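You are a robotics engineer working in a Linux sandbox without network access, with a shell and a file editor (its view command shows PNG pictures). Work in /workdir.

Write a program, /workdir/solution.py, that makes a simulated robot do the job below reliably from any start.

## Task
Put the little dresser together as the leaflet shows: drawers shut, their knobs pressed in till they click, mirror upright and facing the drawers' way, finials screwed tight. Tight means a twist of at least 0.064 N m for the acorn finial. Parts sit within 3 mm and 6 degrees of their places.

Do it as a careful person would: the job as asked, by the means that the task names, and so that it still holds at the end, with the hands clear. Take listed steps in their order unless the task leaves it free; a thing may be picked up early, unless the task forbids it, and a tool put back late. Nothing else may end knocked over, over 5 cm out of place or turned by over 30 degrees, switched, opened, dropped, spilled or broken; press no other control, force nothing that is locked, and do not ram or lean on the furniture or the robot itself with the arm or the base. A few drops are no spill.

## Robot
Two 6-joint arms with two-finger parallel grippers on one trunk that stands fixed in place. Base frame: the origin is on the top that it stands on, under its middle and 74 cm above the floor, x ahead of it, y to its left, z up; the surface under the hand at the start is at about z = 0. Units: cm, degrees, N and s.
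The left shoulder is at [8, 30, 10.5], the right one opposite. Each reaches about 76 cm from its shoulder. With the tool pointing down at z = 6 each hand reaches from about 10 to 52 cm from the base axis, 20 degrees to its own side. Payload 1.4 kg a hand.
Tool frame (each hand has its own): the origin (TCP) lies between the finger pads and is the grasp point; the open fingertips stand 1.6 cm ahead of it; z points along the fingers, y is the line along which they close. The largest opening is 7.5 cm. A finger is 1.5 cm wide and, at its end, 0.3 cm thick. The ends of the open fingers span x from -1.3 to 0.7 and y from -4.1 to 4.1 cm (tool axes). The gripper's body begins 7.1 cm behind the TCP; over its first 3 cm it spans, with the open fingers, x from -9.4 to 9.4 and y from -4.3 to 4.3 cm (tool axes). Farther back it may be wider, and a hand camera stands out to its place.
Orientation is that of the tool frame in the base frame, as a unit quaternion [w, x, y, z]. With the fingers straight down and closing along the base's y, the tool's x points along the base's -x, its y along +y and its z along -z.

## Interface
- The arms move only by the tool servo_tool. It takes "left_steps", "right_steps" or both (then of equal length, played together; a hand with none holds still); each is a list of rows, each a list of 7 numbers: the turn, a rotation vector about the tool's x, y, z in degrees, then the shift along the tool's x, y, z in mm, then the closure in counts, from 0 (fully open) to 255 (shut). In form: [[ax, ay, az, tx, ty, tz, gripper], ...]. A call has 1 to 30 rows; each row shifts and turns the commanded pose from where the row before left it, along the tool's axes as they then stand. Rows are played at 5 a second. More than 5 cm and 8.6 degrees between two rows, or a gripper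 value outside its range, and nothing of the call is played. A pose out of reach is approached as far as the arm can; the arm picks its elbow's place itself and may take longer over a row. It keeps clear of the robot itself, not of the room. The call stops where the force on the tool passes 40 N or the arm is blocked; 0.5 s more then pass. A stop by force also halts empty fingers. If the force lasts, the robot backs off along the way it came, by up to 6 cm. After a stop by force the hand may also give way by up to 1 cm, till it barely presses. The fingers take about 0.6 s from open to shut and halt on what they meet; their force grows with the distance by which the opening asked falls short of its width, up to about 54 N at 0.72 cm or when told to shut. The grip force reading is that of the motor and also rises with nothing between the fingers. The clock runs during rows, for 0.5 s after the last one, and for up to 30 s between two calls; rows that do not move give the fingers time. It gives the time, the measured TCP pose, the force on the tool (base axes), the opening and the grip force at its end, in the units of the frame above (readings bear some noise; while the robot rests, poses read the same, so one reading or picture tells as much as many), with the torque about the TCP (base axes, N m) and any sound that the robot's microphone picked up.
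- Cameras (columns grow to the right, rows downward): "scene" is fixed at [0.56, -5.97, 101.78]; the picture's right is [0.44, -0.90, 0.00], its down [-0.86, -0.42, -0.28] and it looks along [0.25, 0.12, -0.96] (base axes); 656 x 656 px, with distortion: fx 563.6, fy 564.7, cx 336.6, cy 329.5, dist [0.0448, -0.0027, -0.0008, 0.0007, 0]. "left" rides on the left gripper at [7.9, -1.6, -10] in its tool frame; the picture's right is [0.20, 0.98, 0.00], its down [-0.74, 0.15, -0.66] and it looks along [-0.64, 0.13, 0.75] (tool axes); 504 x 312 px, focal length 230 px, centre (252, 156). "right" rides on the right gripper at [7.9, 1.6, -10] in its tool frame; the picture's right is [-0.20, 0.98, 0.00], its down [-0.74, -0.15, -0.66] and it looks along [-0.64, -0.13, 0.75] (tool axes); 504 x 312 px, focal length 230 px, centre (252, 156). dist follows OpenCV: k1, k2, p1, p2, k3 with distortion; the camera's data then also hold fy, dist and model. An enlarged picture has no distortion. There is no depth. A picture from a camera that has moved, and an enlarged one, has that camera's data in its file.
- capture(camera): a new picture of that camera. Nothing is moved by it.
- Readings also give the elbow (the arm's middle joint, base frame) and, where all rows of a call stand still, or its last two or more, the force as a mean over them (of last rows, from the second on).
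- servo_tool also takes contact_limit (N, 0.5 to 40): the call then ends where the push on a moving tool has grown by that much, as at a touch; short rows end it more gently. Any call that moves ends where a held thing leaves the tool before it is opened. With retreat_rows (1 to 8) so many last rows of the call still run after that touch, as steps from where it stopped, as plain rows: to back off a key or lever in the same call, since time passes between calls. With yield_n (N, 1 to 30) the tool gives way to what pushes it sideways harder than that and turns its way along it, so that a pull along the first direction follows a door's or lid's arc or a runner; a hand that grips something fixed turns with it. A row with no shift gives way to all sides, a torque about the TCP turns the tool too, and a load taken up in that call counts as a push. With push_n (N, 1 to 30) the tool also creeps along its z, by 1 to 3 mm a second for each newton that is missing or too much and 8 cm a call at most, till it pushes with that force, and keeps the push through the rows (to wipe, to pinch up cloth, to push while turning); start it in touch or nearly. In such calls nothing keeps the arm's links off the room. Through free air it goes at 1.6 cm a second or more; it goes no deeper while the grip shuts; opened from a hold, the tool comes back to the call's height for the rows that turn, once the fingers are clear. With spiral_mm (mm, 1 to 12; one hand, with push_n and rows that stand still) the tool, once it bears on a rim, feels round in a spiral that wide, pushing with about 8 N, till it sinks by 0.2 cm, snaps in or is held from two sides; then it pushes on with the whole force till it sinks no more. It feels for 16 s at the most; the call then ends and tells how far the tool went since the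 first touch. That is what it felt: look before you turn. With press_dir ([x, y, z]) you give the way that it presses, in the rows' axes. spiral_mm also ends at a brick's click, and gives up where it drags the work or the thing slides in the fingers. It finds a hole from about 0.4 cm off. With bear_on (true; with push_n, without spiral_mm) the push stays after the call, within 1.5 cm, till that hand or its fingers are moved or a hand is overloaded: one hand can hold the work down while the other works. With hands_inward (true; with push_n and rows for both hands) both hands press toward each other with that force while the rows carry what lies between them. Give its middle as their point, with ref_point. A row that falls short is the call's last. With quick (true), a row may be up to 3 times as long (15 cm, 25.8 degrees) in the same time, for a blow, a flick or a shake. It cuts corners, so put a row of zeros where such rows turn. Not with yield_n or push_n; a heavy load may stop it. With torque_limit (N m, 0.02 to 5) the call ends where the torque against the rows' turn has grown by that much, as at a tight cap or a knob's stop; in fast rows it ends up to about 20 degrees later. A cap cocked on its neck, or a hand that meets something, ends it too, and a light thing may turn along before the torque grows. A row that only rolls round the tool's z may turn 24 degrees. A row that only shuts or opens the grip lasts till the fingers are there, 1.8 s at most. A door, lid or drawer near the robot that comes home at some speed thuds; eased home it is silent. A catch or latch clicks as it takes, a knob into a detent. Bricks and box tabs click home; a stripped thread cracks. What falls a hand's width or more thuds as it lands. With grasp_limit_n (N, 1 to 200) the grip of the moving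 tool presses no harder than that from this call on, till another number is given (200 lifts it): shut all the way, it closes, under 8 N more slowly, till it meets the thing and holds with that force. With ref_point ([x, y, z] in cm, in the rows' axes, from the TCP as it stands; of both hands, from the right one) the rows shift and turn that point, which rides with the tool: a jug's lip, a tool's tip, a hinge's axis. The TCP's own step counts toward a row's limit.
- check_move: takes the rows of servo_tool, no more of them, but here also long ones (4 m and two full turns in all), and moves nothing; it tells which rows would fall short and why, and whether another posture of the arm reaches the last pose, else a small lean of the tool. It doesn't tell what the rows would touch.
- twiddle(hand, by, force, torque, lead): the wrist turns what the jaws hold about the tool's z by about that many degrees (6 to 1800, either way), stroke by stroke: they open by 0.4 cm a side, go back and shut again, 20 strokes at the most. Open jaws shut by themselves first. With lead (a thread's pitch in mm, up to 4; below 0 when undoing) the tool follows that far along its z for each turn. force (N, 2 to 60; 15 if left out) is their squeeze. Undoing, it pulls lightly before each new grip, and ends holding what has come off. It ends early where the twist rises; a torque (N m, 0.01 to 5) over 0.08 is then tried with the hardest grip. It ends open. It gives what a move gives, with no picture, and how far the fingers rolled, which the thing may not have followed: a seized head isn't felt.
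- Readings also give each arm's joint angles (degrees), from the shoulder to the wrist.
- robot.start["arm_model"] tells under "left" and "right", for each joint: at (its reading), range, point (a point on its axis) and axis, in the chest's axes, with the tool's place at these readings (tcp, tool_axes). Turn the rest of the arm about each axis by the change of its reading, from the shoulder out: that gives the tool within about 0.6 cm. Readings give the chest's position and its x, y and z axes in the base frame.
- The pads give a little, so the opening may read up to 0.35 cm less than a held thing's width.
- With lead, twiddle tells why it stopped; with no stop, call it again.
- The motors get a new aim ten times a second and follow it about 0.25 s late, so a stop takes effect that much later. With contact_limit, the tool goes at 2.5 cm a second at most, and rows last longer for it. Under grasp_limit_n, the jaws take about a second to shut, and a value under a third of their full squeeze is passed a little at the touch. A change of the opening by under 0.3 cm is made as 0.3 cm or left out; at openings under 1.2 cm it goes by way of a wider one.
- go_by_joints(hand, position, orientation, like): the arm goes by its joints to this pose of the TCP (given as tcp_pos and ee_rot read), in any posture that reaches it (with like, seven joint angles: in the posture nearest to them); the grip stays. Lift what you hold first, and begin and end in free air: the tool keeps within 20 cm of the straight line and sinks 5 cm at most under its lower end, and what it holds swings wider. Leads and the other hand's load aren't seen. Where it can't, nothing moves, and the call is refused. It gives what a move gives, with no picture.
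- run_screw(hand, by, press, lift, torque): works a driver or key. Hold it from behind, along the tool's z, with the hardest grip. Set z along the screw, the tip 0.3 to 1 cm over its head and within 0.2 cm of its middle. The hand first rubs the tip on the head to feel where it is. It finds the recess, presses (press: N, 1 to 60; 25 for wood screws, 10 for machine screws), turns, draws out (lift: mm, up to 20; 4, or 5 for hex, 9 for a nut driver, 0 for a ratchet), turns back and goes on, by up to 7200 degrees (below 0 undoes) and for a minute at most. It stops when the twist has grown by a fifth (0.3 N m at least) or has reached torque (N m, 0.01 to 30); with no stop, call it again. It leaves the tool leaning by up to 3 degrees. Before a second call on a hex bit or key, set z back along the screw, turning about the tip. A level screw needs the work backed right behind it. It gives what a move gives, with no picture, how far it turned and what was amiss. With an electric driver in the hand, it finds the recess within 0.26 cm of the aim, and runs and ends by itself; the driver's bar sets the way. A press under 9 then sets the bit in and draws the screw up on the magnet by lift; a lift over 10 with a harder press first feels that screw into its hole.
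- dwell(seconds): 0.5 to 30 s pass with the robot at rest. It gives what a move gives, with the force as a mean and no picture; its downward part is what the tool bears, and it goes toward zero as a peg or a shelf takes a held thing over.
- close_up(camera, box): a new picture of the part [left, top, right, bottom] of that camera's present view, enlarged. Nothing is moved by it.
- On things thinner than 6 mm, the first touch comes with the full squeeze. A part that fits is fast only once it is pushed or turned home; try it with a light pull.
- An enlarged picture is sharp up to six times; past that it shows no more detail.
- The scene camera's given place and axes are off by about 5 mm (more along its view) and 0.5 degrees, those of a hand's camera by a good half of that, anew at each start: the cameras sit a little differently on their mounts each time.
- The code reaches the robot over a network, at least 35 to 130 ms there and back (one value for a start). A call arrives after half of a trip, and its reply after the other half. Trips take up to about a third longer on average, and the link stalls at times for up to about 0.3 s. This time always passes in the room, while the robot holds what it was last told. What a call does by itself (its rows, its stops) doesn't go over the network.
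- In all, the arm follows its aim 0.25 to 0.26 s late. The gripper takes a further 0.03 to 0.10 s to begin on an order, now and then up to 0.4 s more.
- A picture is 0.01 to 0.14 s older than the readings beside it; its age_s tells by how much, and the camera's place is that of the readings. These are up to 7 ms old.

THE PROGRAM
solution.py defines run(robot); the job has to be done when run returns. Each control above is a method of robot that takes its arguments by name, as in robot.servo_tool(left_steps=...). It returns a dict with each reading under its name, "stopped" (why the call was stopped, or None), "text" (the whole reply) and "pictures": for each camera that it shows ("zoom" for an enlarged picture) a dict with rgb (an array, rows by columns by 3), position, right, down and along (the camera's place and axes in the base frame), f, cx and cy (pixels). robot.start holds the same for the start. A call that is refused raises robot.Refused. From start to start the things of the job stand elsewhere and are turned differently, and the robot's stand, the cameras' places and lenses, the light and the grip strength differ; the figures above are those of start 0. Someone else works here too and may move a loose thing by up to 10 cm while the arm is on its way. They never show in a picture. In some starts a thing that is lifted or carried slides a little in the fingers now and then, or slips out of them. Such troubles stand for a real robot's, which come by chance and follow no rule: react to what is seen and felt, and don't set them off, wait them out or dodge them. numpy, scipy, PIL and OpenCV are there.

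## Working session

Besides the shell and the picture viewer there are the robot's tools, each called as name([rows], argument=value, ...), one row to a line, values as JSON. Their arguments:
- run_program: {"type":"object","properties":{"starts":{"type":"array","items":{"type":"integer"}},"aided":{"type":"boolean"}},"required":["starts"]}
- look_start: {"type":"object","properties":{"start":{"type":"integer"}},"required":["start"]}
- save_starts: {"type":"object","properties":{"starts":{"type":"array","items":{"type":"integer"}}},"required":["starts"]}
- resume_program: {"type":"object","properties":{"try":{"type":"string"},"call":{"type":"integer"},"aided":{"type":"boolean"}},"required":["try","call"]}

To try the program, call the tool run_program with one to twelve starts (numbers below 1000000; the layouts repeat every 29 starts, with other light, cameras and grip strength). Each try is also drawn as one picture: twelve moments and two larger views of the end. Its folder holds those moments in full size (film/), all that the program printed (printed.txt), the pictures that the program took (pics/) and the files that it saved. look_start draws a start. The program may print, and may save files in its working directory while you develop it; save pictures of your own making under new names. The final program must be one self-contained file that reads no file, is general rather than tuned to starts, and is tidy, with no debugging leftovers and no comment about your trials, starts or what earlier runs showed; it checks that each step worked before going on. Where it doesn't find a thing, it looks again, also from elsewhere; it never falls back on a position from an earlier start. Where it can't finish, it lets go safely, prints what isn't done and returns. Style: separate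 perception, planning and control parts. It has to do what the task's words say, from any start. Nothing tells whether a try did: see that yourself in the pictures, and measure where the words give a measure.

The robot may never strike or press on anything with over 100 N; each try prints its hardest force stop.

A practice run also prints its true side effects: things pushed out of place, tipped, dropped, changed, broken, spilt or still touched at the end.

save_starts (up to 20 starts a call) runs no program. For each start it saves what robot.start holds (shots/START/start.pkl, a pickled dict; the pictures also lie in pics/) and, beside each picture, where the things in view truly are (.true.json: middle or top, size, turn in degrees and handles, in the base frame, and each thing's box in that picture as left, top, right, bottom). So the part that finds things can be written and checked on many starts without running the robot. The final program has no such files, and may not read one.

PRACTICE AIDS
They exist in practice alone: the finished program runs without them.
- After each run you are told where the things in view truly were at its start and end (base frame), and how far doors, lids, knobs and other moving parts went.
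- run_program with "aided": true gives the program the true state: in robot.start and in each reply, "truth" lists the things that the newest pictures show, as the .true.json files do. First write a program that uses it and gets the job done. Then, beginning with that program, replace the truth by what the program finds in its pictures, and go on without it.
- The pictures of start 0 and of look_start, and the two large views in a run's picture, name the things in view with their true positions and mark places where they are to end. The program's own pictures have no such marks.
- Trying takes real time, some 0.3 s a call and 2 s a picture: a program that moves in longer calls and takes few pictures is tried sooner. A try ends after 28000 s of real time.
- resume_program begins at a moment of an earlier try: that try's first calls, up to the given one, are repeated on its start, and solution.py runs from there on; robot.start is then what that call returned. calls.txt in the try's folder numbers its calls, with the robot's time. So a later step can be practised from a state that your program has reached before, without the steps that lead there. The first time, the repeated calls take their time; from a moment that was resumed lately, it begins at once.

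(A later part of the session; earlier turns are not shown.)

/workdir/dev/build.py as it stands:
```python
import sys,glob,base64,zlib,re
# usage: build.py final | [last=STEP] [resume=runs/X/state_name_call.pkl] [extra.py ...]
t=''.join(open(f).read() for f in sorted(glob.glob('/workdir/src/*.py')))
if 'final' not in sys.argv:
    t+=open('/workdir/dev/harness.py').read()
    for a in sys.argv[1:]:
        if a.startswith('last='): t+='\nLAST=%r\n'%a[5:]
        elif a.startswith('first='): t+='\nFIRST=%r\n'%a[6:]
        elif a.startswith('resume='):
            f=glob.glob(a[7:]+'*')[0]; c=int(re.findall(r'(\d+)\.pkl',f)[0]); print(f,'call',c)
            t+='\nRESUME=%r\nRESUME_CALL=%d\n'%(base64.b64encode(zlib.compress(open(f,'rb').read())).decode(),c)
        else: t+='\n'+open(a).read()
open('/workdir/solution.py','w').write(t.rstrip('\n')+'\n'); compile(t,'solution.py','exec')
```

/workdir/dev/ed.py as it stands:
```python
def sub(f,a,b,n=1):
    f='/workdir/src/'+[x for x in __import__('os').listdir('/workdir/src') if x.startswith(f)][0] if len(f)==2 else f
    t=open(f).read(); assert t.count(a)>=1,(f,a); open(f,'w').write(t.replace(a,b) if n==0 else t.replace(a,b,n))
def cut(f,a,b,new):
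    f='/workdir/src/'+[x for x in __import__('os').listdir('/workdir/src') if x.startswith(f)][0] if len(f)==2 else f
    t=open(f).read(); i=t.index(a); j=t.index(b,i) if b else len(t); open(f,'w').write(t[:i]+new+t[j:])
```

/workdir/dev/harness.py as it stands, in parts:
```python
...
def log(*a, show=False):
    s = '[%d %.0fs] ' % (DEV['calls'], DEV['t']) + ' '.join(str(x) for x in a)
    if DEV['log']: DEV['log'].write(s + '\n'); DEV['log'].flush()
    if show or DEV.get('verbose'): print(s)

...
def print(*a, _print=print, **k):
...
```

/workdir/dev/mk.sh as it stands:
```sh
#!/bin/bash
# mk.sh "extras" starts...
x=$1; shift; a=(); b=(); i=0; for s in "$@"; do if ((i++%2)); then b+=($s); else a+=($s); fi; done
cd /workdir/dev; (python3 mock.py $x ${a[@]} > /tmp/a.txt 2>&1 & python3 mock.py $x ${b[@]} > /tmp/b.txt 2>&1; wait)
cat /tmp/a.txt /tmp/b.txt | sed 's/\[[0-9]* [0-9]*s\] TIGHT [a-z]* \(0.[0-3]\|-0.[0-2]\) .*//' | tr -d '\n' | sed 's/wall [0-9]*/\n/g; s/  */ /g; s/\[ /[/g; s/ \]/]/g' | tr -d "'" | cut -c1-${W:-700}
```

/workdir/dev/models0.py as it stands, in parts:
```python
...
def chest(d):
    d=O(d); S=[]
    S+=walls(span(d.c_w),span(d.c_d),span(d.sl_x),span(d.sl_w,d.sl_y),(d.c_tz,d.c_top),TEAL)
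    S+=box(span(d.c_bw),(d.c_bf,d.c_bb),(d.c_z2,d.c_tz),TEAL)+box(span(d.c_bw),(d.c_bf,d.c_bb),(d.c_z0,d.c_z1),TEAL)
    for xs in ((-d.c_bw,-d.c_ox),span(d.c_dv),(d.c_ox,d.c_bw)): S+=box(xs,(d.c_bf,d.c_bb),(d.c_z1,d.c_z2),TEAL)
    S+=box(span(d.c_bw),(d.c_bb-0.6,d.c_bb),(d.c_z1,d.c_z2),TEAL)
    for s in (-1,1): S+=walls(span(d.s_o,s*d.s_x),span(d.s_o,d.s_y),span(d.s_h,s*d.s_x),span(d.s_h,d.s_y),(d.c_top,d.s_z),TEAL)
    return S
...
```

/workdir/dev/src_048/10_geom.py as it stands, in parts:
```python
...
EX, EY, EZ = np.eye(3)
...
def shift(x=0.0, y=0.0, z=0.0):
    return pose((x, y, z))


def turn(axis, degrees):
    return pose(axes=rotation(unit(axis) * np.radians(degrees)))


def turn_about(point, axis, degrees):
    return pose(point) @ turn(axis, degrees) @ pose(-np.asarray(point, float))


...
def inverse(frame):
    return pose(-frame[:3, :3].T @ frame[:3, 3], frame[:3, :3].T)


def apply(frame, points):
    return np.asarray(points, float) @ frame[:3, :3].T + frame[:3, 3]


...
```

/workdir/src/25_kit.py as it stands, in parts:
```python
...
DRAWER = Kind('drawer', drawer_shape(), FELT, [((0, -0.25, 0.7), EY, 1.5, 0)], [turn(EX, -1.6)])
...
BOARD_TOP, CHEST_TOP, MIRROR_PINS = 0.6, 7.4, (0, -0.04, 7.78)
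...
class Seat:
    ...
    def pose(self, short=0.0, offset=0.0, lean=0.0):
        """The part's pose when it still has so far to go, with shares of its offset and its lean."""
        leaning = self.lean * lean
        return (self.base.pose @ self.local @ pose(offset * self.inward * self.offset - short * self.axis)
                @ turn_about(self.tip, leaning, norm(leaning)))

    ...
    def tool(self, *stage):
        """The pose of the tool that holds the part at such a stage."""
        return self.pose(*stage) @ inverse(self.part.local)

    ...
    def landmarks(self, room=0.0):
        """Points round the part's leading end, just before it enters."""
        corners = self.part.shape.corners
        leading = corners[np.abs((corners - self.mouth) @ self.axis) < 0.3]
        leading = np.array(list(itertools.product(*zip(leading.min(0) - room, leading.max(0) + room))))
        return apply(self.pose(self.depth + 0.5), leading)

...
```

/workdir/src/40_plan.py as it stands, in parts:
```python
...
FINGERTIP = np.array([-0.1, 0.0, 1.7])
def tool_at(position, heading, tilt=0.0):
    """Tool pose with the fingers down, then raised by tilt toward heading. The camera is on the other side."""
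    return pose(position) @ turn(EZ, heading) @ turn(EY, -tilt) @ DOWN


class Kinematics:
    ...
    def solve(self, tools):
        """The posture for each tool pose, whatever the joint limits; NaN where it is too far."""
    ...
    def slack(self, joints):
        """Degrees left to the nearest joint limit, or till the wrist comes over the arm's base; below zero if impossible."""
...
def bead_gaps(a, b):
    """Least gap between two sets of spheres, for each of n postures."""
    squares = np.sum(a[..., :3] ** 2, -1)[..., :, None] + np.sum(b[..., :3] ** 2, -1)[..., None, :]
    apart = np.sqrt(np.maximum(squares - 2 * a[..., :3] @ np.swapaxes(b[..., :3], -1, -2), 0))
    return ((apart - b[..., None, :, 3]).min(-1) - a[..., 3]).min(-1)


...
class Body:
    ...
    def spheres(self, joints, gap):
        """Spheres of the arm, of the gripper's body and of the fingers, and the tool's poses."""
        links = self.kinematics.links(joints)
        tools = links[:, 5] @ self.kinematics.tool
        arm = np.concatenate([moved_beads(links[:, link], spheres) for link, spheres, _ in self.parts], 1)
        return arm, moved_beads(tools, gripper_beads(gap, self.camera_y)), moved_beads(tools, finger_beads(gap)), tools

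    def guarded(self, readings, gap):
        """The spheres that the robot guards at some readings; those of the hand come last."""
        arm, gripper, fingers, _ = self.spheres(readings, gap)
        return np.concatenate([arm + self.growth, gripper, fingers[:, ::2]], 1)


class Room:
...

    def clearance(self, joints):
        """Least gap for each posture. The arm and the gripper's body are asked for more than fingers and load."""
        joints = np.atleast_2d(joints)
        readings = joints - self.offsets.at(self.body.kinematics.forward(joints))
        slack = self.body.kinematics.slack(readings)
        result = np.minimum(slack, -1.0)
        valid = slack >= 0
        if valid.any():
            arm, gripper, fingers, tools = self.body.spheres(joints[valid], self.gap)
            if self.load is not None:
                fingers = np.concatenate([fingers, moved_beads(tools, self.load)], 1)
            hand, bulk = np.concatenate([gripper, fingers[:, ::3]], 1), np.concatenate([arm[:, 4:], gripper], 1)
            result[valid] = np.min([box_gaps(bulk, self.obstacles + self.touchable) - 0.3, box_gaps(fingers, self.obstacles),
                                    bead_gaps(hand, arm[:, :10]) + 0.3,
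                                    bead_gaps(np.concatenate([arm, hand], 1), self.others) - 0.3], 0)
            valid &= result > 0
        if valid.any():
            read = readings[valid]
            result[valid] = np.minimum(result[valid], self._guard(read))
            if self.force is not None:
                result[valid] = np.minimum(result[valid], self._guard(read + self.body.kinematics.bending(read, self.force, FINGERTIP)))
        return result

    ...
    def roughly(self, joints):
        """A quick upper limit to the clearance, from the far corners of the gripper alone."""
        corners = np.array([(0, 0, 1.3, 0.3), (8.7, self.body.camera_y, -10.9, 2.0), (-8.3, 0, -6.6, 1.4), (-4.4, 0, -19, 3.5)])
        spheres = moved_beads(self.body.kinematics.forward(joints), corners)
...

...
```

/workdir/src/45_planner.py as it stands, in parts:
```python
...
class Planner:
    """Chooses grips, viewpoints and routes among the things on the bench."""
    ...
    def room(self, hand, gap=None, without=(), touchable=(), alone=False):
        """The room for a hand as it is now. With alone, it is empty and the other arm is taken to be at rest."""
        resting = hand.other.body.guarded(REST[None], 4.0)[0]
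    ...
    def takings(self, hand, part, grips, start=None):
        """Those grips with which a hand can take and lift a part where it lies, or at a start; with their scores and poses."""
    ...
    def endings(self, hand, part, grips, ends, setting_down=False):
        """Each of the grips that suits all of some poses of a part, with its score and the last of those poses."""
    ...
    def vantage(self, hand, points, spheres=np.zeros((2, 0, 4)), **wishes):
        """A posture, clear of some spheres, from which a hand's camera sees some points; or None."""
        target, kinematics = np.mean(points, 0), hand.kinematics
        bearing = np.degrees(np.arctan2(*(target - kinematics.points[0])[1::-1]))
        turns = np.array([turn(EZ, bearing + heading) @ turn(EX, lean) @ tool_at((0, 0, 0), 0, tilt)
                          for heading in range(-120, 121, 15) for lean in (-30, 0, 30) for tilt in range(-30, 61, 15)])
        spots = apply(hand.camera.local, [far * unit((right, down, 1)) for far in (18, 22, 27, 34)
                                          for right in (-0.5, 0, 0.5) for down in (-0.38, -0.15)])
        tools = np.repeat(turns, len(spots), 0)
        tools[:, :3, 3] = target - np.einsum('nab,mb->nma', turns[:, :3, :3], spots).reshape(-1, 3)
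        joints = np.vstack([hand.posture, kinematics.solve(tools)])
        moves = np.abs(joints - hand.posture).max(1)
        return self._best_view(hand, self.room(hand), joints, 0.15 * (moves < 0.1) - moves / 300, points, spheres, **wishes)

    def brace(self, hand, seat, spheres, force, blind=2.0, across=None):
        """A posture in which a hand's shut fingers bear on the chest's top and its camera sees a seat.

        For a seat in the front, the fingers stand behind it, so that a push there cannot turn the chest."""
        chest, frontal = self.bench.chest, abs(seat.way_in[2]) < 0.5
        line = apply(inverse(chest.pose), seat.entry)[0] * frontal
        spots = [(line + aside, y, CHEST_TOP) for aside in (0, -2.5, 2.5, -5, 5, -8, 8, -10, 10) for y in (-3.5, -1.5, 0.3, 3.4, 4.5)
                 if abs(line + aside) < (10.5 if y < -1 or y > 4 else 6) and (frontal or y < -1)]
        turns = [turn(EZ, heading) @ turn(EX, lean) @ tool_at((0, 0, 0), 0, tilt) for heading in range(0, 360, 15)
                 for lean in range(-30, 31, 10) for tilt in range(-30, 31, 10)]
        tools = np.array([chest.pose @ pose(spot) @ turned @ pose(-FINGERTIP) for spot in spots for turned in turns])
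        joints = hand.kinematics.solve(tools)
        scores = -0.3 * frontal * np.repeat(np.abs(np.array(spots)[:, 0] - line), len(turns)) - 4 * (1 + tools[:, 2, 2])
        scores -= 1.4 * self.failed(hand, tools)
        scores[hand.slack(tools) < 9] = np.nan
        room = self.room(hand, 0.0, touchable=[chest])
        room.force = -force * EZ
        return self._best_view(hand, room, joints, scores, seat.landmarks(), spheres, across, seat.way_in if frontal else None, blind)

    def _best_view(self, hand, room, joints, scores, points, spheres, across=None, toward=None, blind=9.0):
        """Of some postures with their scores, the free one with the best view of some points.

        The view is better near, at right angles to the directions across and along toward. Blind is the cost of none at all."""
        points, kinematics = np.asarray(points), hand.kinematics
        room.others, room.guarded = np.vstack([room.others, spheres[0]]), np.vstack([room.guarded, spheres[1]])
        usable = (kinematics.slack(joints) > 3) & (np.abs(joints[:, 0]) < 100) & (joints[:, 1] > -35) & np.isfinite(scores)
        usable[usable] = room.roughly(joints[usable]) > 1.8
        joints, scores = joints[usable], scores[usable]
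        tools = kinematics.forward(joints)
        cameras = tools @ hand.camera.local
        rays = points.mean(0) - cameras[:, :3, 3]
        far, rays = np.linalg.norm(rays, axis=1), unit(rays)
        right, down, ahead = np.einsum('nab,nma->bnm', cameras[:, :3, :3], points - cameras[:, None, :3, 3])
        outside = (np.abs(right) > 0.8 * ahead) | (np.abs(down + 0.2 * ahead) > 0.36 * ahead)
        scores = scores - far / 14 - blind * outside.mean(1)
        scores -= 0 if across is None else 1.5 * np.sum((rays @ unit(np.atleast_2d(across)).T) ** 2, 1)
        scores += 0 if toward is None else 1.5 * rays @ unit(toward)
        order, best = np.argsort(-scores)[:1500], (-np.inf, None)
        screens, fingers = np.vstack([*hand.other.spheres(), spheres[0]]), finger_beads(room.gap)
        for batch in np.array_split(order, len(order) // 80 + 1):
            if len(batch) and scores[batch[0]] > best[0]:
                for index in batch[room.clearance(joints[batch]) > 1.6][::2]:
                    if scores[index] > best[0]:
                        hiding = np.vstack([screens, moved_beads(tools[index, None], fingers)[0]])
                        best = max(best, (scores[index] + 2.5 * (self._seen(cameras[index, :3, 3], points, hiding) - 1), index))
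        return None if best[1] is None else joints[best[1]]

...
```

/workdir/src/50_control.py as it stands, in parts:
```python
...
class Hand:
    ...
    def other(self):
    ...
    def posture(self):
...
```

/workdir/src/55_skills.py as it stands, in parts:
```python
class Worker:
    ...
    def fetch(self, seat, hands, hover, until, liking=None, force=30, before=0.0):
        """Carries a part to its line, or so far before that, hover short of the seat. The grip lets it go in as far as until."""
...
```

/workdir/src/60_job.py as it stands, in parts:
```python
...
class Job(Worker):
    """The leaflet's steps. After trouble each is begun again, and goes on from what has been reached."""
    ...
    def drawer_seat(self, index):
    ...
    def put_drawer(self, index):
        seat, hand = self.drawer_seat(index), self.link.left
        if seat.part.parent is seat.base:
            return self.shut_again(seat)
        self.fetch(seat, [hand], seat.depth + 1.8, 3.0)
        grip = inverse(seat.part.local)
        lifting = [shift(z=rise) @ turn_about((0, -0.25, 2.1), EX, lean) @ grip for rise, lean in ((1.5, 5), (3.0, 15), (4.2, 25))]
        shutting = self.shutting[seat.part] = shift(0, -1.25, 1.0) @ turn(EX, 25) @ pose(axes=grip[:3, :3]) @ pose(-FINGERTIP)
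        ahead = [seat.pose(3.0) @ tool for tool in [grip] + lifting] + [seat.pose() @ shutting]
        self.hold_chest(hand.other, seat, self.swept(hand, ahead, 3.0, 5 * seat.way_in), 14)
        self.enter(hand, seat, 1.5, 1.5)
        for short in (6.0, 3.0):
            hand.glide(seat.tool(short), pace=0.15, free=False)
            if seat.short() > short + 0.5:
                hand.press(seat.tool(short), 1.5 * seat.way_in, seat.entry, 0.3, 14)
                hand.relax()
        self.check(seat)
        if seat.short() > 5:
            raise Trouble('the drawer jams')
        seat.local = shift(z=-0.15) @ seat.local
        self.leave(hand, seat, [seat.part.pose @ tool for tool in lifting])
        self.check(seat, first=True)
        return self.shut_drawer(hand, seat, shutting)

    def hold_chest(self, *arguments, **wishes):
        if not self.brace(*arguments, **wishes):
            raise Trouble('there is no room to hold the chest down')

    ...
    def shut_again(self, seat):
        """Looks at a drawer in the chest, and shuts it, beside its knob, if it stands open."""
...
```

```bash
cd /workdir/dev; cat > y7.py <<'EOF'
_bv=Planner._best_view
def bv(self,hand,room,joints,scores,points,spheres,*a,**k):
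    r=_bv(self,hand,room,joints,scores,points,spheres,*a,**k)
    if room.force is not None:
        K=hand.kinematics; chest=self.bench.chest
        spots=[(x,y,CHEST_TOP) for x in (2.8,5.3,7.8,10.3) for y in (-3.5,-1.5,0.3,3.4,4.5) if (y<-1 or y>4 or x<6)]
        par=[(h,l,t) for h in range(0,360,15) for l in range(-50,51,10) for t in range(-50,51,10)]
        turns=np.array([turn(EZ,h)@turn(EX,l)@tool_at((0,0,0),0,t) for h,l,t in par])
        for sp in spots:
            tools=chest.pose@pose(sp)@turns@pose(-FINGERTIP); J=K.solve(tools); u=hand.slack(tools)>9
            u[u]=room.roughly(J[u])>1.0; c=np.full(len(J),-9.)
            if u.any(): c[u]=np.concatenate([room.clearance(j) for j in np.array_split(J[u],u.sum()//200+1)])
            ang=np.degrees(np.arccos(-tools[:,2,2])); g=c>1.6
            print(sp[:2],'n>1.6',g.sum(),'least angle',ang[g].min().round() if g.any() else None, par[np.argmin(np.where(g,ang,99))], '| >1.0', (c>1).sum(), ang[c>1].min().round() if (c>1).any() else None)
        raise SystemExit
    return r
Planner._best_view=bv
EOF
python3 mock.py y7.py 11 > /tmp/a.txt 2>&1 & python3 mock.py y7.py 27 2>&1 | cut -c1-200; wait; cut -c1-200 /tmp/a.txt; grep -n "brace\|== drawer\|TROUBLE" ../runs/048_start11/log.txt | head; grep "travel right" ../runs/048_start11/log.txt | head -8
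```

```text
S27 (2.8, -3.5) n>1.6 0 least angle None (0, -50, -50) | >1.0 0 None
(2.8, -1.5) n>1.6 0 least angle None (0, -50, -50) | >1.0 0 None
(2.8, 0.3) n>1.6 0 least angle None (0, -50, -50) | >1.0 0 None
(2.8, 3.4) n>1.6 0 least angle None (0, -50, -50) | >1.0 0 None
(2.8, 4.5) n>1.6 0 least angle None (0, -50, -50) | >1.0 0 None
(5.3, -3.5) n>1.6 0 least angle None (0, -50, -50) | >1.0 0 None
(5.3, -1.5) n>1.6 0 least angle None (0, -50, -50) | >1.0 0 None
(5.3, 0.3) n>1.6 0 least angle None (0, -50, -50) | >1.0 0 None
(5.3, 3.4) n>1.6 0 least angle None (0, -50, -50) | >1.0 0 None
(5.3, 4.5) n>1.6 0 least angle None (0, -50, -50) | >1.0 0 None
(7.8, -3.5) n>1.6 0 least angle None (0, -50, -50) | >1.0 0 None
(7.8, -1.5) n>1.6 0 least angle None (0, -50, -50) | >1.0 0 None
(7.8, 4.5) n>1.6 0 least angle None (0, -50, -50) | >1.0 3 22.0
(10.3, -3.5) n>1.6 0 least angle None (0, -50, -50) | >1.0 0 None
(10.3, -1.5) n>1.6 0 least angle None (0, -50, -50) | >1.0 0 None
(10.3, 4.5) n>1.6 0 least angle None (0, -50, -50) | >1.0 4 14.0
S11 (2.8, -3.5) n>1.6 0 least angle None (0, -50, -50) | >1.0 0 None
(2.8, -1.5) n>1.6 0 least angle None (0, -50, -50) | >1.0 0 None
(2.8, 0.3) n>1.6 0 least angle None (0, -50, -50) | >1.0 0 None
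(2.8, 3.4) n>1.6 0 least angle None (0, -50, -50) | >1.0 0 None
(2.8, 4.5) n>1.6 0 least angle None (0, -50, -50) | >1.0 0 None
(5.3, -3.5) n>1.6 0 least angle None (0, -50, -50) | >1.0 0 None
(5.3, -1.5) n>1.6 0 least angle None (0, -50, -50) | >1.0 0 None
(5.3, 0.3) n>1.6 0 least angle None (0, -50, -50) | >1.0 0 None
(5.3, 3.4) n>1.6 0 least angle None (0, -50, -50) | >1.0 0 None
(5.3, 4.5) n>1.6 0 least angle None (0, -50, -50) | >1.0 0 None
(7.8, -3.5) n>1.6 0 least angle None (0, -50, -50) | >1.0 0 None
(7.8, -1.5) n>1.6 0 least angle None (0, -50, -50) | >1.0 0 None
(7.8, 4.5) n>1.6 0 least angle None (0, -50, -50) | >1.0 2 41.0
(10.3, -3.5) n>1.6 0 least angle None (0, -50, -50) | >1.0 0 None
(10.3, -1.5) n>1.6 0 least angle None (0, -50, -50) | >1.0 0 None
(10.3, 4.5) n>1.6 0 least angle None (0, -50, -50) | >1.0 1 36.0
50:[46 110s] == drawer 1
110:[115 209s] == drawer 2
1211:[1067 1922s] == drawers shut
1244:[1089 1962s] TROUBLE mirror upright: the mirror is not where it was < set_upright take approach
1283:[1131 2019s] TROUBLE mirror upright: the mirror or its seat is not where it was < set_upright check
1289:[1143 2022s] TROUBLE mirror upright: the mirror or its seat is not where it was < set_upright check
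1295:[1155 2027s] TROUBLE mirror upright: the mirror or its seat is not where it was < set_upright check
1301:[1167 2032s] TROUBLE mirror upright: the mirror or its seat is not where it was < set_upright check
1307:[1179 2037s] TROUBLE mirror upright: the mirror or its seat is not where it was < set_upright check
1313:[1191 2041s] TROUBLE mirror upright: the mirror or its seat is not where it was < set_upright check
[2 14s]  travel right to [ 27.49 -29.92  19.41] q [  0. -28.  22. -24.   0.   0.] left [-0.03  0.28 -0.06 -0.02 -0.22  0.14] cpu 0.0
[8 34s]  travel right to [ 20.77 -22.45   7.42] q [ 71. -19.  52. -23. -28.  70.] left [-0.11 -0.64 -0.12 -0.01 -0.2   0.14] cpu 0.4
[12 47s]  travel right to [ 27.51 -30.17  19.48] q [  0. -28.  22. -24.   0.   0.] left [ 0.22  0.11  0.21 -0.19  0.19 -0.34] cpu 0.3
[17 58s]  travel right to [ 32.44 -10.9   15.79] q [ 19.   7.   5. -25.  27. -27.] left [-0.02  0.6  -0.95  0.7   0.62  0.05] cpu 0.0
[20 70s]  travel right to [ 19.5  -17.     5.65] q [ 78.  -4.  46. -28. -27.  62.] left [-0.42 -0.3   0.21 -0.43 -1.05  0.69] cpu 0.1
[24 88s]  travel right to [ 35.11 -35.28   5.54] q [-34.   4.  37. -42.  30. -93.] left [ 0.11  0.12 -0.04  0.18  1.47 -0.36] cpu 0.1
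[26 90s]  travel right to [ 34.52 -39.57   6.74] q [-42.   4.  34. -40.  30. -94.] left [-0.22 -0.26  0.32 -0.37  1.27  0.22] cpu 0.0
[63 149s]  travel right to [34.08 -7.28 11.36] q [ 25.  28. -12. -12.  41.  47.] left [ 0.08  0.51 -0.41  0.52 -0.08  0.26] cpu 0.1
```

```bash
cd /workdir/dev; cat > y7.py <<'EOF'
_bv=Planner._best_view
def bv(self,hand,room,joints,scores,points,spheres,*a,**k):
    if room.force is not None:
        K=hand.kinematics; chest=self.bench.chest; o=hand.other
        print('left q',o.posture.round(),'tool in chest',(inverse(chest.pose)@o.pose)[:3].round(2).tolist())
        n=len(spheres[0])//5; oth=room.others.copy()
        u=(K.slack(joints)>3)&(np.abs(joints[:,0])<100)&(joints[:,1]>-35)&np.isfinite(scores); J=joints[u]
        room.guarded=room.guarded[:1]*0+(0,0,200,0); room.others=room.guarded
        c=np.concatenate([room.clearance(j) for j in np.array_split(J,len(J)//200+1)]); J=J[c>1.6]; print('alone',len(J))
        S=np.concatenate(hand.body.spheres(J,0)[:3],1); na=len(hand.body.growth)
        for name,B in [('now',oth)]+[('ahead%d'%i,spheres[0][i*n:(i+1)*n]) for i in range(5)]:
            g=np.concatenate([bead_gaps(s,B) for s in np.array_split(S,len(S)//100+1)]); 
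            ga=np.concatenate([bead_gaps(s,B[:na]) for s in np.array_split(S,len(S)//100+1)])
            print(name,(g>1.9).sum(),'vs left arm only',(ga>1.9).sum(), 'left wrist', apply(inverse(chest.pose),B[[na-1,na-2,na-3,na-4,na+33],:3]).round().tolist())
        raise SystemExit
    return _bv(self,hand,room,joints,scores,points,spheres,*a,**k)
Planner._best_view=bv
EOF
python3 mock.py y7.py 11 | cut -c1-250; grep -n "DRAWER = " -A8 ../src/25_kit.py; sed -n 1,50p ../src/25_kit.py; for r in 0 5 7 11; do awk '/== drawer 1/,/== drawer 2/' ../runs/048_start$r/log.txt | grep -E "take|press|check" | tail -6 | cut -c1-170; echo; done
```

```text
S11 left q [-72.  31. -10. -22.   0. -13.] tool in chest [[-1.0, 0.0, -0.0, 5.11], [0.0, 1.0, 0.0, -17.31], [0.0, 0.0, -1.0, 5.02]]
alone 7712
now 1149 vs left arm only 1240 left wrist [[13.0, -16.0, 27.0], [10.0, -17.0, 22.0], [17.0, -16.0, 22.0], [14.0, -16.0, 22.0], [-4.0, -19.0, 16.0]]
ahead0 15 vs left arm only 16 left wrist [[13.0, -7.0, 27.0], [10.0, -9.0, 22.0], [16.0, -6.0, 22.0], [14.0, -7.0, 22.0], [-4.0, -11.0, 16.0]]
ahead1 9 vs left arm only 11 left wrist [[13.0, -9.0, 29.0], [10.0, -10.0, 23.0], [16.0, -7.0, 23.0], [14.0, -9.0, 23.0], [-4.0, -11.0, 17.0]]
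ahead2 11 vs left arm only 38 left wrist [[13.0, -12.0, 30.0], [10.0, -13.0, 24.0], [16.0, -11.0, 25.0], [14.0, -11.0, 25.0], [-4.0, -13.0, 18.0]]
ahead3 29 vs left arm only 98 left wrist [[13.0, -15.0, 30.0], [10.0, -15.0, 24.0], [16.0, -14.0, 25.0], [14.0, -14.0, 25.0], [-4.0, -15.0, 18.0]]
ahead4 272 vs left arm only 640 left wrist [[13.0, -14.0, 28.0], [10.0, -15.0, 22.0], [17.0, -13.0, 23.0], [14.0, -13.0, 22.0], [-3.0, -14.0, 16.0]]
49:DRAWER = Kind('drawer', drawer_shape(), FELT, [((0, -0.25, 0.7), EY, 1.5, 0)], [turn(EX, -1.6)])
50-KNOB = Kind('knob', knob_shape(), BRASS, [((0, 0, -1.5), EY, 2.0, 0)], [turn(EX, 90)], turned=True, depths=(1.42,))
51-RAIL = Kind('rail', rail_shape(), CREAM, [((0, 0, 2.6), EY, 0.8, 0)], [UPRIGHT, turn(EX, 90)])
52-POST = Kind('post', post_shape(), TEAL, [((0, 0, 11.6), EY, 1.58, 0), ((0, 0, 13.6), EY, 1.58, 0.35), ((0, 0, 13.7), EX, 1.58, 0.5)],
53-            [turn(EX, 90), turn(EX, -90), turn(EY, -90)])
54-MIRROR = Kind('mirror', mirror_shape(), CREAM, [((x, 0, 13.6 - 0.05 * x * x), EY, 1.18, 0.15 * abs(x)) for x in (0, -1.5, 1.5, -2.5, 2.5, -3.5, 3.5)],
55-              [turn(EX, 90), turn(EX, -90)], boxes=mirror_boxes())
56-FINIAL = Kind('finial', finial_shape(), CREAM, [((0, 0, 2.0), EY, 2.4, 0)], [turn(EX, 90), turn(EX, 122), UPRIGHT], turned=True,
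57-              rough=[((0, 0, 2.0), (0, 0.84, 0.54), 2.55, 1.0), ((0, 0, 1.7), EZ, 3.4, 1.5)])


class Kind:
    """One sort of part.

    Holds are (point, closing axis, width, cost) in its frame; a turned part can be spun about its z to suit them.
    Rough holds are good only for moving it. Attitudes are the poses in which it may lie, with its middle over the origin of a level top."""

    def __init__(self, name, shape, colour, holds=(), attitudes=(), turned=False, boxes=None, rough=(),
                 depths=(0.3, 0.7, 1.0, 1.25)):
        self.name, self.shape, self.colour, self.turned = name, shape, colour, turned
        self.boxes = shape.boxes if boxes is None else np.array(boxes, float)
        lattice = np.vstack([np.stack(np.meshgrid(*(np.linspace(a, b, int((b - a) / 1.5) + 2) for a, b in zip(*corners))),
                                      -1).reshape(-1, 3) for corners in self.boxes])
        if turned:
            lattice = shape.corners
        lattice = lattice[np.unique(np.round(lattice / 0.5), axis=0, return_index=True)[1]]
        self.beads = np.c_[lattice, np.zeros(len(lattice))]
        self.attitudes = [self.lying(attitude) for attitude in attitudes]
        self.head = np.array(holds[0][0], float) if turned else shape.middle
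        self.grips, self.rough_grips = ([Grip(np.array(point, float), sign * unit(axis), angle, depth, width, cost)
                                         for point, axis, width, cost in some for sign in (1, -1)[:2 - (turned and not axis[2])]
                                         for angle in range(0, 360, step) for depth in depths]
                                        for some, step in ((holds, 5), (rough, 10)))

    def headings(self, step):
        """Its attitudes, turned about the vertical in steps of some degrees."""
        return [turn(EZ, yaw) @ attitude for attitude in self.attitudes
                for yaw in ([0] if self.turned and abs(attitude[2, 2]) > 0.99 else range(0, 360, step))]

    def lying(self, attitude):
        middle = apply(attitude, self.shape.middle)
        return shift(-middle[0], -middle[1], -apply(attitude, np.vstack([self.beads[:, :3], self.shape.corners]))[:, 2].min()) @ attitude


class Grip:
    """A pose of the tool in a part's frame. The hold's point lies between the pads, by depth ahead of the TCP."""

    def __init__(self, point, axis, angle, depth, width, cost):
        self.point, self.axis, self.width, self.cost = point, axis, width, cost + 0.5 * depth
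        ahead = unit(axis * axis[2] - EZ + 1e-6 * EX * axis[2])
        self.tool = pose(point, np.c_[np.cross(axis, ahead), axis, ahead]) @ turn(EY, angle) @ shift(0.3 - 0.3 * depth, 0, -depth)


UPRIGHT = np.eye(4)
BOARD = Kind('board', board_shape(), CORK)
CHEST = Kind('chest', chest_shape(), TEAL, [((x, 2.07, 8.35), axis, 2.96, 0) for x in (-8.8, 8.8) for axis in (EX, EY)],
             [UPRIGHT], boxes=[*chest_shape().boxes, ((-10.5, -5.0, 0), (10.5, 5.0, 1.22))])
DRAWER = Kind('drawer', drawer_shape(), FELT, [((0, -0.25, 0.7), EY, 1.5, 0)], [turn(EX, -1.6)])
KNOB = Kind('knob', knob_shape(), BRASS, [((0, 0, -1.5), EY, 2.0, 0)], [turn(EX, 90)], turned=True, depths=(1.42,))
[74 116s]   press left [ 1.5 -0.   0. ] (0.1, 12) moved [0.91 0.1  0.01] turned [-0.2 -0.6 -0.1]
[76 116s]  check drawer in 1.44 tip 1.44 aside [ 0.04 -0.    0.08] turn [ 0.4 -0.3  0.1]
[80 121s]  check drawer in 6.51 tip 6.51 aside [ 0.02 -0.    0.04] turn [-0.1  0.4 -0.1]
[87 127s]  check drawer in 7.02 tip 7.02 aside [0.02 0.   0.1 ] turn [-0.2 -0.   0.1]
[92 140s]   press left [ 3. -0.  0.] () moved [0.31 0.24 0.01] turned [-0.2 -0.5  0.3]
[97 141s]  check drawer in 9.60 tip 9.60 aside [0.01 0.   0.09] turn [-0.2 -0.  -0.1]

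[95 160s]   press left [ 1.5 -0.1 -0. ] (0.3, 14) moved [ 0.7  -0.26 -0.04] turned [-0.2 -0.1  0. ]
[98 167s]   press left [ 1.5 -0.1 -0. ] (0.3, 14) moved [ 0.74 -0.27 -0.17] turned [0.2 0.1 0. ]
[101 168s]  check drawer in 6.56 tip 6.56 aside [0.05 0.   0.08] turn [-0.4  0.2  0.1]
[126 217s]   press right [ -0.  -0. -14.] () moved [ 0.1  -0.04  0.02] turned [ 0.3 -0.2 -0.3]
[131 229s]   press left [ 3.  -0.1 -0. ] () moved [ 0.44 -0.03  0.09] turned [-0.7 -0.6 -0.3]
[136 230s]  check drawer in 9.60 tip 9.60 aside [-0.03  0.    0.08] turn [-0.3 -0.1 -0.1]

[73 140s]   press left [1.5 0.  0. ] (0.1, 12) moved [0.59 0.02 0.04] turned [ 0.3 -0.7 -0.1]
[75 140s]  check drawer in 1.38 tip 1.38 aside [ 0.07 -0.    0.05] turn [ 0.5  0.3 -0.2]
[79 145s]  check drawer in 6.45 tip 6.45 aside [ 0.03 -0.    0.02] turn [-0.4  0.2  0.3]
[86 151s]  check drawer in 7.09 tip 7.09 aside [0.05 0.   0.08] turn [-0.2  0.   0.2]
[91 163s]   press left [3.  0.1 0. ] () moved [ 0.57 -0.18  0.19] turned [-0.8 -1.2 -0.1]
[96 164s]  check drawer in 9.62 tip 9.62 aside [0.02 0.   0.1 ] turn [-0.2  0.   0.1]

[89 179s]   press left [1.5 0.1 0. ] (0.1, 12) moved [ 0.55  0.17 -0.02] turned [ 0.1 -0.4 -0.2]
[91 179s]  check drawer in 1.37 tip 1.37 aside [ 0.03 -0.    0.08] turn [ 0.2  0.  -0. ]
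[95 184s]  check drawer in 6.35 tip 6.35 aside [-0.04 -0.    0.08] turn [-0.1  0.2 -0.1]
[102 190s]  check drawer in 7.04 tip 7.04 aside [ 0.02 -0.    0.12] turn [-0.1  0.  -0.2]
[107 202s]   press left [3.  0.2 0. ] () moved [0.23 0.05 0.03] turned [-0.6 -0.4  0.1]
[112 202s]  check drawer in 9.59 tip 9.59 aside [0.   0.   0.12] turn [-0.2 -0.1  0. ]
```

```bash
cd /workdir/dev; cat > e50.py <<'EOF'
from ed import *
sub('45',"""        room = self.room(hand, 0.0, touchable=[chest])
        room.force = -force * EZ
        return self._best_view(hand, room, joints, scores, seat.landmarks(), spheres, across, seat.way_in if frontal else None, blind)
""","""        room = self.room(hand, 0.0, touchable=[chest])
        room.force, toward = -force * EZ, seat.way_in if frontal else None
        room.reserve(*spheres)
        found = (self._best_view(hand, room, joints, scores, seat.landmarks(), spheres[0], across, toward, blind, margin)
                 for margin in (1.6, 0.9))
        return next((posture for posture in found if posture is not None), None)
""")
sub('45',"""        return self._best_view(hand, self.room(hand), joints, 0.15 * (moves < 0.1) - moves / 300, points, spheres, **wishes)
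""","""        room = self.room(hand)
        room.reserve(*spheres)
        return self._best_view(hand, room, joints, 0.15 * (moves < 0.1) - moves / 300, points, spheres[0], **wishes)
""")
sub('45',"""    def _best_view(self, hand, room, joints, scores, points, spheres, across=None, toward=None, blind=9.0):
        \"\"\"Of some postures with their scores, the free one with the best view of some points.
""","""    def _best_view(self, hand, room, joints, scores, points, spheres, across=None, toward=None, blind=9.0, margin=1.6):
        \"\"\"Of some postures with their scores, the free one with the best view of some points, past some spheres.
""")
sub('45',"""        room.others, room.guarded = np.vstack([room.others, spheres[0]]), np.vstack([room.guarded, spheres[1]])
""","")
sub('45',"room.roughly(joints[usable]) > 1.8","room.roughly(joints[usable]) > margin + 0.2")
sub('45',"np.vstack([*hand.other.spheres(), spheres[0]])","np.vstack([*hand.other.spheres(), spheres])")
sub('45',"room.clearance(joints[batch]) > 1.6]","room.clearance(joints[batch]) > margin]")
sub('40',"""    def clearance(self, joints):""","""    def reserve(self, spheres, guarded):
        \"\"\"Leaves more room to the other arm, for what it is about to do.\"\"\"
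        self.others, self.guarded = np.vstack([self.others, spheres]), np.vstack([self.guarded, guarded])

    def clearance(self, joints):""")
sub('60',"""        seat, hand = self.drawer_seat(index), self.link.left
        if seat.part.parent is seat.base:
            return self.shut_again(seat)
        self.fetch(seat, [hand], seat.depth + 1.8, 3.0)
""","""        \"\"\"Slides a drawer in by its front. At the right one the wrist leans away, to leave room for the other arm.\"\"\"
        seat, hand = self.drawer_seat(index), self.link.left
        if seat.part.parent is seat.base:
            return self.shut_again(seat)
        lean = 0.17 * (index == 0)
        self.fetch(seat, [hand], seat.depth + 1.8, 3.0, lambda tool: -1.5 * abs(tool[:3, 2] @ seat.base.pose[:3, 0] - lean))
""")
sub('60',"""        lifting = [shift(z=rise) @ turn_about((0, -0.25, 2.1), EX, lean) @ grip for rise, lean in""","""        lifting = [shift(z=rise) @ turn_about((0, -0.25, 2.1), EX, tilt) @ grip for rise, tilt in""")
sub('60',"""    def hold_chest(self, *arguments, **wishes):
        if not self.brace(*arguments, **wishes):
""","""    def hold_chest(self, hand, *arguments, **wishes):
        if not self.brace(hand, *arguments, **wishes):
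            self.planner.failures.append((hand.other, hand.other.pose))
""")
EOF
python3 e50.py; cat > y6.py <<'EOF'
_bv=Planner._best_view
def bv(self,hand,room,joints,scores,points,spheres,*a,**k):
    r=_bv(self,hand,room,joints,scores,points,spheres,*a,**k)
    if room.force is not None:
        K=hand.kinematics
        u=(K.slack(joints)>3)&(np.abs(joints[:,0])<100)&(joints[:,1]>-35)&np.isfinite(scores); n0=u.sum()
        u[u]=room.roughly(joints[u])>1.1; J=joints[u]
        c=np.concatenate([room.clearance(j) for j in np.array_split(J,len(J)//200+1)])
        log('BRACE',(c>1.6).sum(),(c>0.9).sum(),'lean %.0f'%np.degrees(np.arcsin(hand.other.pose[:3,2]@self.bench.chest.pose[:3,0])),show=True)
    return r
Planner._best_view=bv
_st=Job.steps
Job.steps=lambda s:_st(s)[:6]
EOF
W=400 ./mk.sh y6.py 0 11 27 12 5 7 20 21 22 23 | sed 's/\[[0-9]* [0-9]*s\]//g; s/MOVE knob left [^B]*//g'
```

```text
S0  BRACE 9 38 lean 10 BRACE 35 155 lean -0 BRACE 12 67 lean 0 BRACE 542 870 lean 0 end pics 65 cpu 14 
S27  BRACE 0 6 lean 0 BRACE 0 6 lean 0 TIGHT right -1.6 [travel, brace, hold_chest, put_drawer, attempt] BRACE 39 140 lean -0 BRACE 16 83 lean -0 BRACE 628 1063 lean -0 end pics 65 cpu 17 
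S5  BRACE 31 90 lean 10 BRACE 171 356 lean -0 BRACE 118 260 lean -0 BRACE 975 1504 lean -0 end pics 62 cpu 15 
S20  BRACE 8 35 lean 10 BRACE 95 201 lean -0 BRACE 45 96 lean 0 BRACE 602 928 lean 0 end pics 62 cpu 11 
S22  BRACE 14 55 lean 10 BRACE 185 368 lean -0 BRACE 97 218 lean 0 BRACE 985 1547 lean 0 end pics 62 cpu 15 
S11  BRACE 5 22 lean 10 BRACE 121 250 lean -0 BRACE 40 100 lean -0 BRACE 668 1045 lean -0 end pics 62 cpu 13 
S12  BRACE 19 65 lean 10 TIGHT right -0.5 [travel, brace, hold_chest, put_drawer, attempt] BRACE 77 218 lean -0 BRACE 31 96 lean 0 BRACE 651 1017 lean 0 end pics 65 cpu 13 
S7  BRACE 18 52 lean 10 BRACE 61 173 lean -0 BRACE 28 97 lean -0 BRACE 606 937 lean -0 end pics 65 cpu 12 
S21  BRACE 20 47 lean 10 BRACE 48 154 lean -0 BRACE 23 91 lean 0 BRACE 572 886 lean 0 end pics 65 cpu 14 
S23  BRACE 25 85 lean 10 BRACE 74 179 lean -0 BRACE 48 116 lean 0 BRACE 662 989 lean 0 end pics 62 cpu 14 
```

```bash
cd /workdir/dev; cat > y8.py <<'EOF'
_ch=Planner.choose
def ch(self,part,ends,hands,liking=None):
    if part.kind is DRAWER:
        h=hands[0]; T=self.takings(h,part,part.kind.grips); E=self.endings(h,part,list(T),ends)
        ax=self.bench.chest.pose[:3,0]
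        f=lambda g,e: (int(round(np.degrees(np.arcsin((e@g.tool)[:3,2]@ax)))), int(np.sign((e@g.tool)[:3,0]@ax)))
        print('take',sorted({f(g,ends[-1]) for g in T})); print('both',sorted({f(g,e) for g,s,e in E})); raise SystemExit
    return _ch(self,part,ends,hands,liking)
Planner.choose=ch
EOF
for s in 27 11 0; do python3 mock.py y8.py $s | cut -c1-500; done
```

```text
S27 take [(-15, -1), (-10, -1), (-5, -1), (0, -1), (5, -1)]
both [(0, -1), (5, -1)]
S11 take [(-15, -1), (-10, -1), (-5, -1), (0, -1), (0, 1), (5, -1), (5, 1), (10, -1), (10, 1), (15, -1), (15, 1), (20, -1), (25, -1), (30, -1), (35, -1), (40, -1), (45, -1), (50, -1), (55, -1)]
both [(-5, -1), (0, -1), (5, -1), (10, -1), (15, -1), (20, -1), (25, -1), (30, -1), (35, -1), (40, -1), (45, -1), (50, -1), (55, -1)]
S0 take [(-15, -1), (-10, -1), (-5, -1), (0, -1), (5, -1), (10, -1), (15, -1), (20, -1), (25, -1)]
both [(0, -1), (5, -1), (10, -1), (15, -1), (20, -1), (25, -1)]
```

```bash
cd /workdir/dev; cat > e51.py <<'EOF'
from ed import *
sub('45',"for margin in (1.6, 0.9))","for margin in (1.6, 1.0, 0.5))")
sub('60',"lean = 0.17 * (index == 0)","lean = 0.25 * (index == 0)")
EOF
python3 e51.py; W=400 ./mk.sh y6.py 0 11 27 12 1 2 3 4 6 8 9 10 13 14 15 16 17 18 19 24 25 26 28 | sed 's/\[[0-9]* [0-9]*s\]//g; s/MOVE [a-z]* [a-z]* [^BM]*//g; s/lean -*0 //g; s/end pics.*//'; sed -n 280,305p ../src/35_bench.py; sed -n 1,60p <(grep -n "def resume\|RESUME" harness.py)
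```

```text
S0  BRACE 12 61 lean 15 BRACE 35 155 BRACE 12 67 BRACE 542 870 
S27  BRACE 0 6 BRACE 0 6 TIGHT right -1.6 [travel, brace, hold_chest, put_drawer, attempt] BRACE 39 140 BRACE 16 83 BRACE 628 1063 
S1  BRACE 36 93 lean 15 BRACE 81 205 BRACE 41 104 BRACE 672 1007 
S3  BRACE 26 85 lean 15 BRACE 148 310 BRACE 59 134 BRACE 740 1178 
S6  BRACE 42 127 lean 15 BRACE 85 211 BRACE 50 122 BRACE 681 1020 
S9  BRACE 52 138 lean 15 BRACE 109 239 BRACE 105 221 BRACE 876 1328 
S13  BRACE 31 89 lean 15 BRACE 74 177 BRACE 74 163 BRACE 783 1209 
S15  BRACE 18 61 lean 15 BRACE 49 152 BRACE 24 87 BRACE 577 880 
S17  BRACE 35 109 lean 15 BRACE 112 267 BRACE 36 99 BRACE 693 1084 
S19  BRACE 59 153 lean 15 BRACE 174 358 BRACE 72 161 BRACE 811 1250 
S25  BRACE 34 99 lean 15 BRACE 158 326 BRACE 108 225 BRACE 938 1478 
S28  BRACE 38 102 lean 15 BRACE 85 207 BRACE 43 113 BRACE 682 1017 
S11  BRACE 11 46 lean 15 BRACE 121 250 BRACE 40 100 BRACE 668 1045 
S12  BRACE 27 98 lean 15 TIGHT right -0.5 [travel, brace, hold_chest, put_drawer, attempt] BRACE 77 218 BRACE 31 96 BRACE 651 1017 
S2  BRACE 26 86 lean 15 BRACE 77 217 BRACE 30 96 BRACE 637 1000 
S4  BRACE 29 88 lean 15 BRACE 69 171 BRACE 71 162 BRACE 775 1172 
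S8  BRACE 22 78 lean 15 BRACE 61 176 BRACE 29 98 BRACE 611 947 
S10  BRACE 42 123 lean 15 BRACE 121 278 BRACE 51 126 BRACE 727 1116 
S14  BRACE 23 78 lean 15 BRACE 61 172 BRACE 28 100 BRACE 607 932 
S16  BRACE 22 78 lean 15 BRACE 61 176 BRACE 29 98 BRACE 614 948 
S18  BRACE 22 77 lean 15 BRACE 61 174 BRACE 29 98 BRACE 609 946 
S24  BRACE 66 160 lean 15 BRACE 143 312 BRACE 73 150 BRACE 781 1190 
S26  BRACE 28 77 lean 15 BRACE 135 281 BRACE 51 120 BRACE 717 1119 

    def orient(self, part, views):
        """Tries a loose turned part in every attitude about its head, and keeps the one that explains the most edges.

        At the board's edge it may also lean with its head on the board. Returns the share of its outline that was found."""
        eye, head = views[-1].camera.pose[:3, 3], apply(part.pose, part.kind.head)
        pairs, results = [(view, part) for view in views], []
        grounds = np.unique(self.support(head + 1.6 * np.array([EX, -EX, EY, -EY])))
        frames = [shift(z=ground) @ attitude for ground in grounds for attitude in part.kind.headings(24)]
        frames += [shift(z=grounds[0]) @ turn(EZ, yaw) @ part.kind.lying(turn(EX, 58)) for yaw in range(0, 360, 24) if len(grounds) > 1]

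        def tried(frame, doubt):
            part.lay(frame)
            part.loosen(doubt)
            fit = Fit([part], self.scene())
            fit.refine(pairs, (5.0, 2.0))
            share, count = fit.evidence()
            return (share - 0.35) * count, share, part.pose

        for frame in frames:
            local = apply(frame, part.kind.head)
            spot = eye + (head - eye) * (local[2] - eye[2]) / min(head[2] - eye[2], -1)
            results.append(tried(shift(*(spot - local)[:2]) @ frame, 1.5))
        _, share, frame = max(results, key=lambda result: result[0])
        part.lay(frame)
        return share
116:    if globals().get('RESUME'):
117:        job, first, DEV['t'], start = loads(zlib.decompress(base64.b64decode(RESUME)), robot, None)
119:        DEV['calls'] = RESUME_CALL
```

```bash
cd /workdir; python3 dev/build.py; wc -l solution.py; rm -rf dev/src_050; cp -r src dev/src_050; df -h /workdir | tail -1
```

```text
3266 solution.py
/dev/vda        252G   14G   69G  17% /
```

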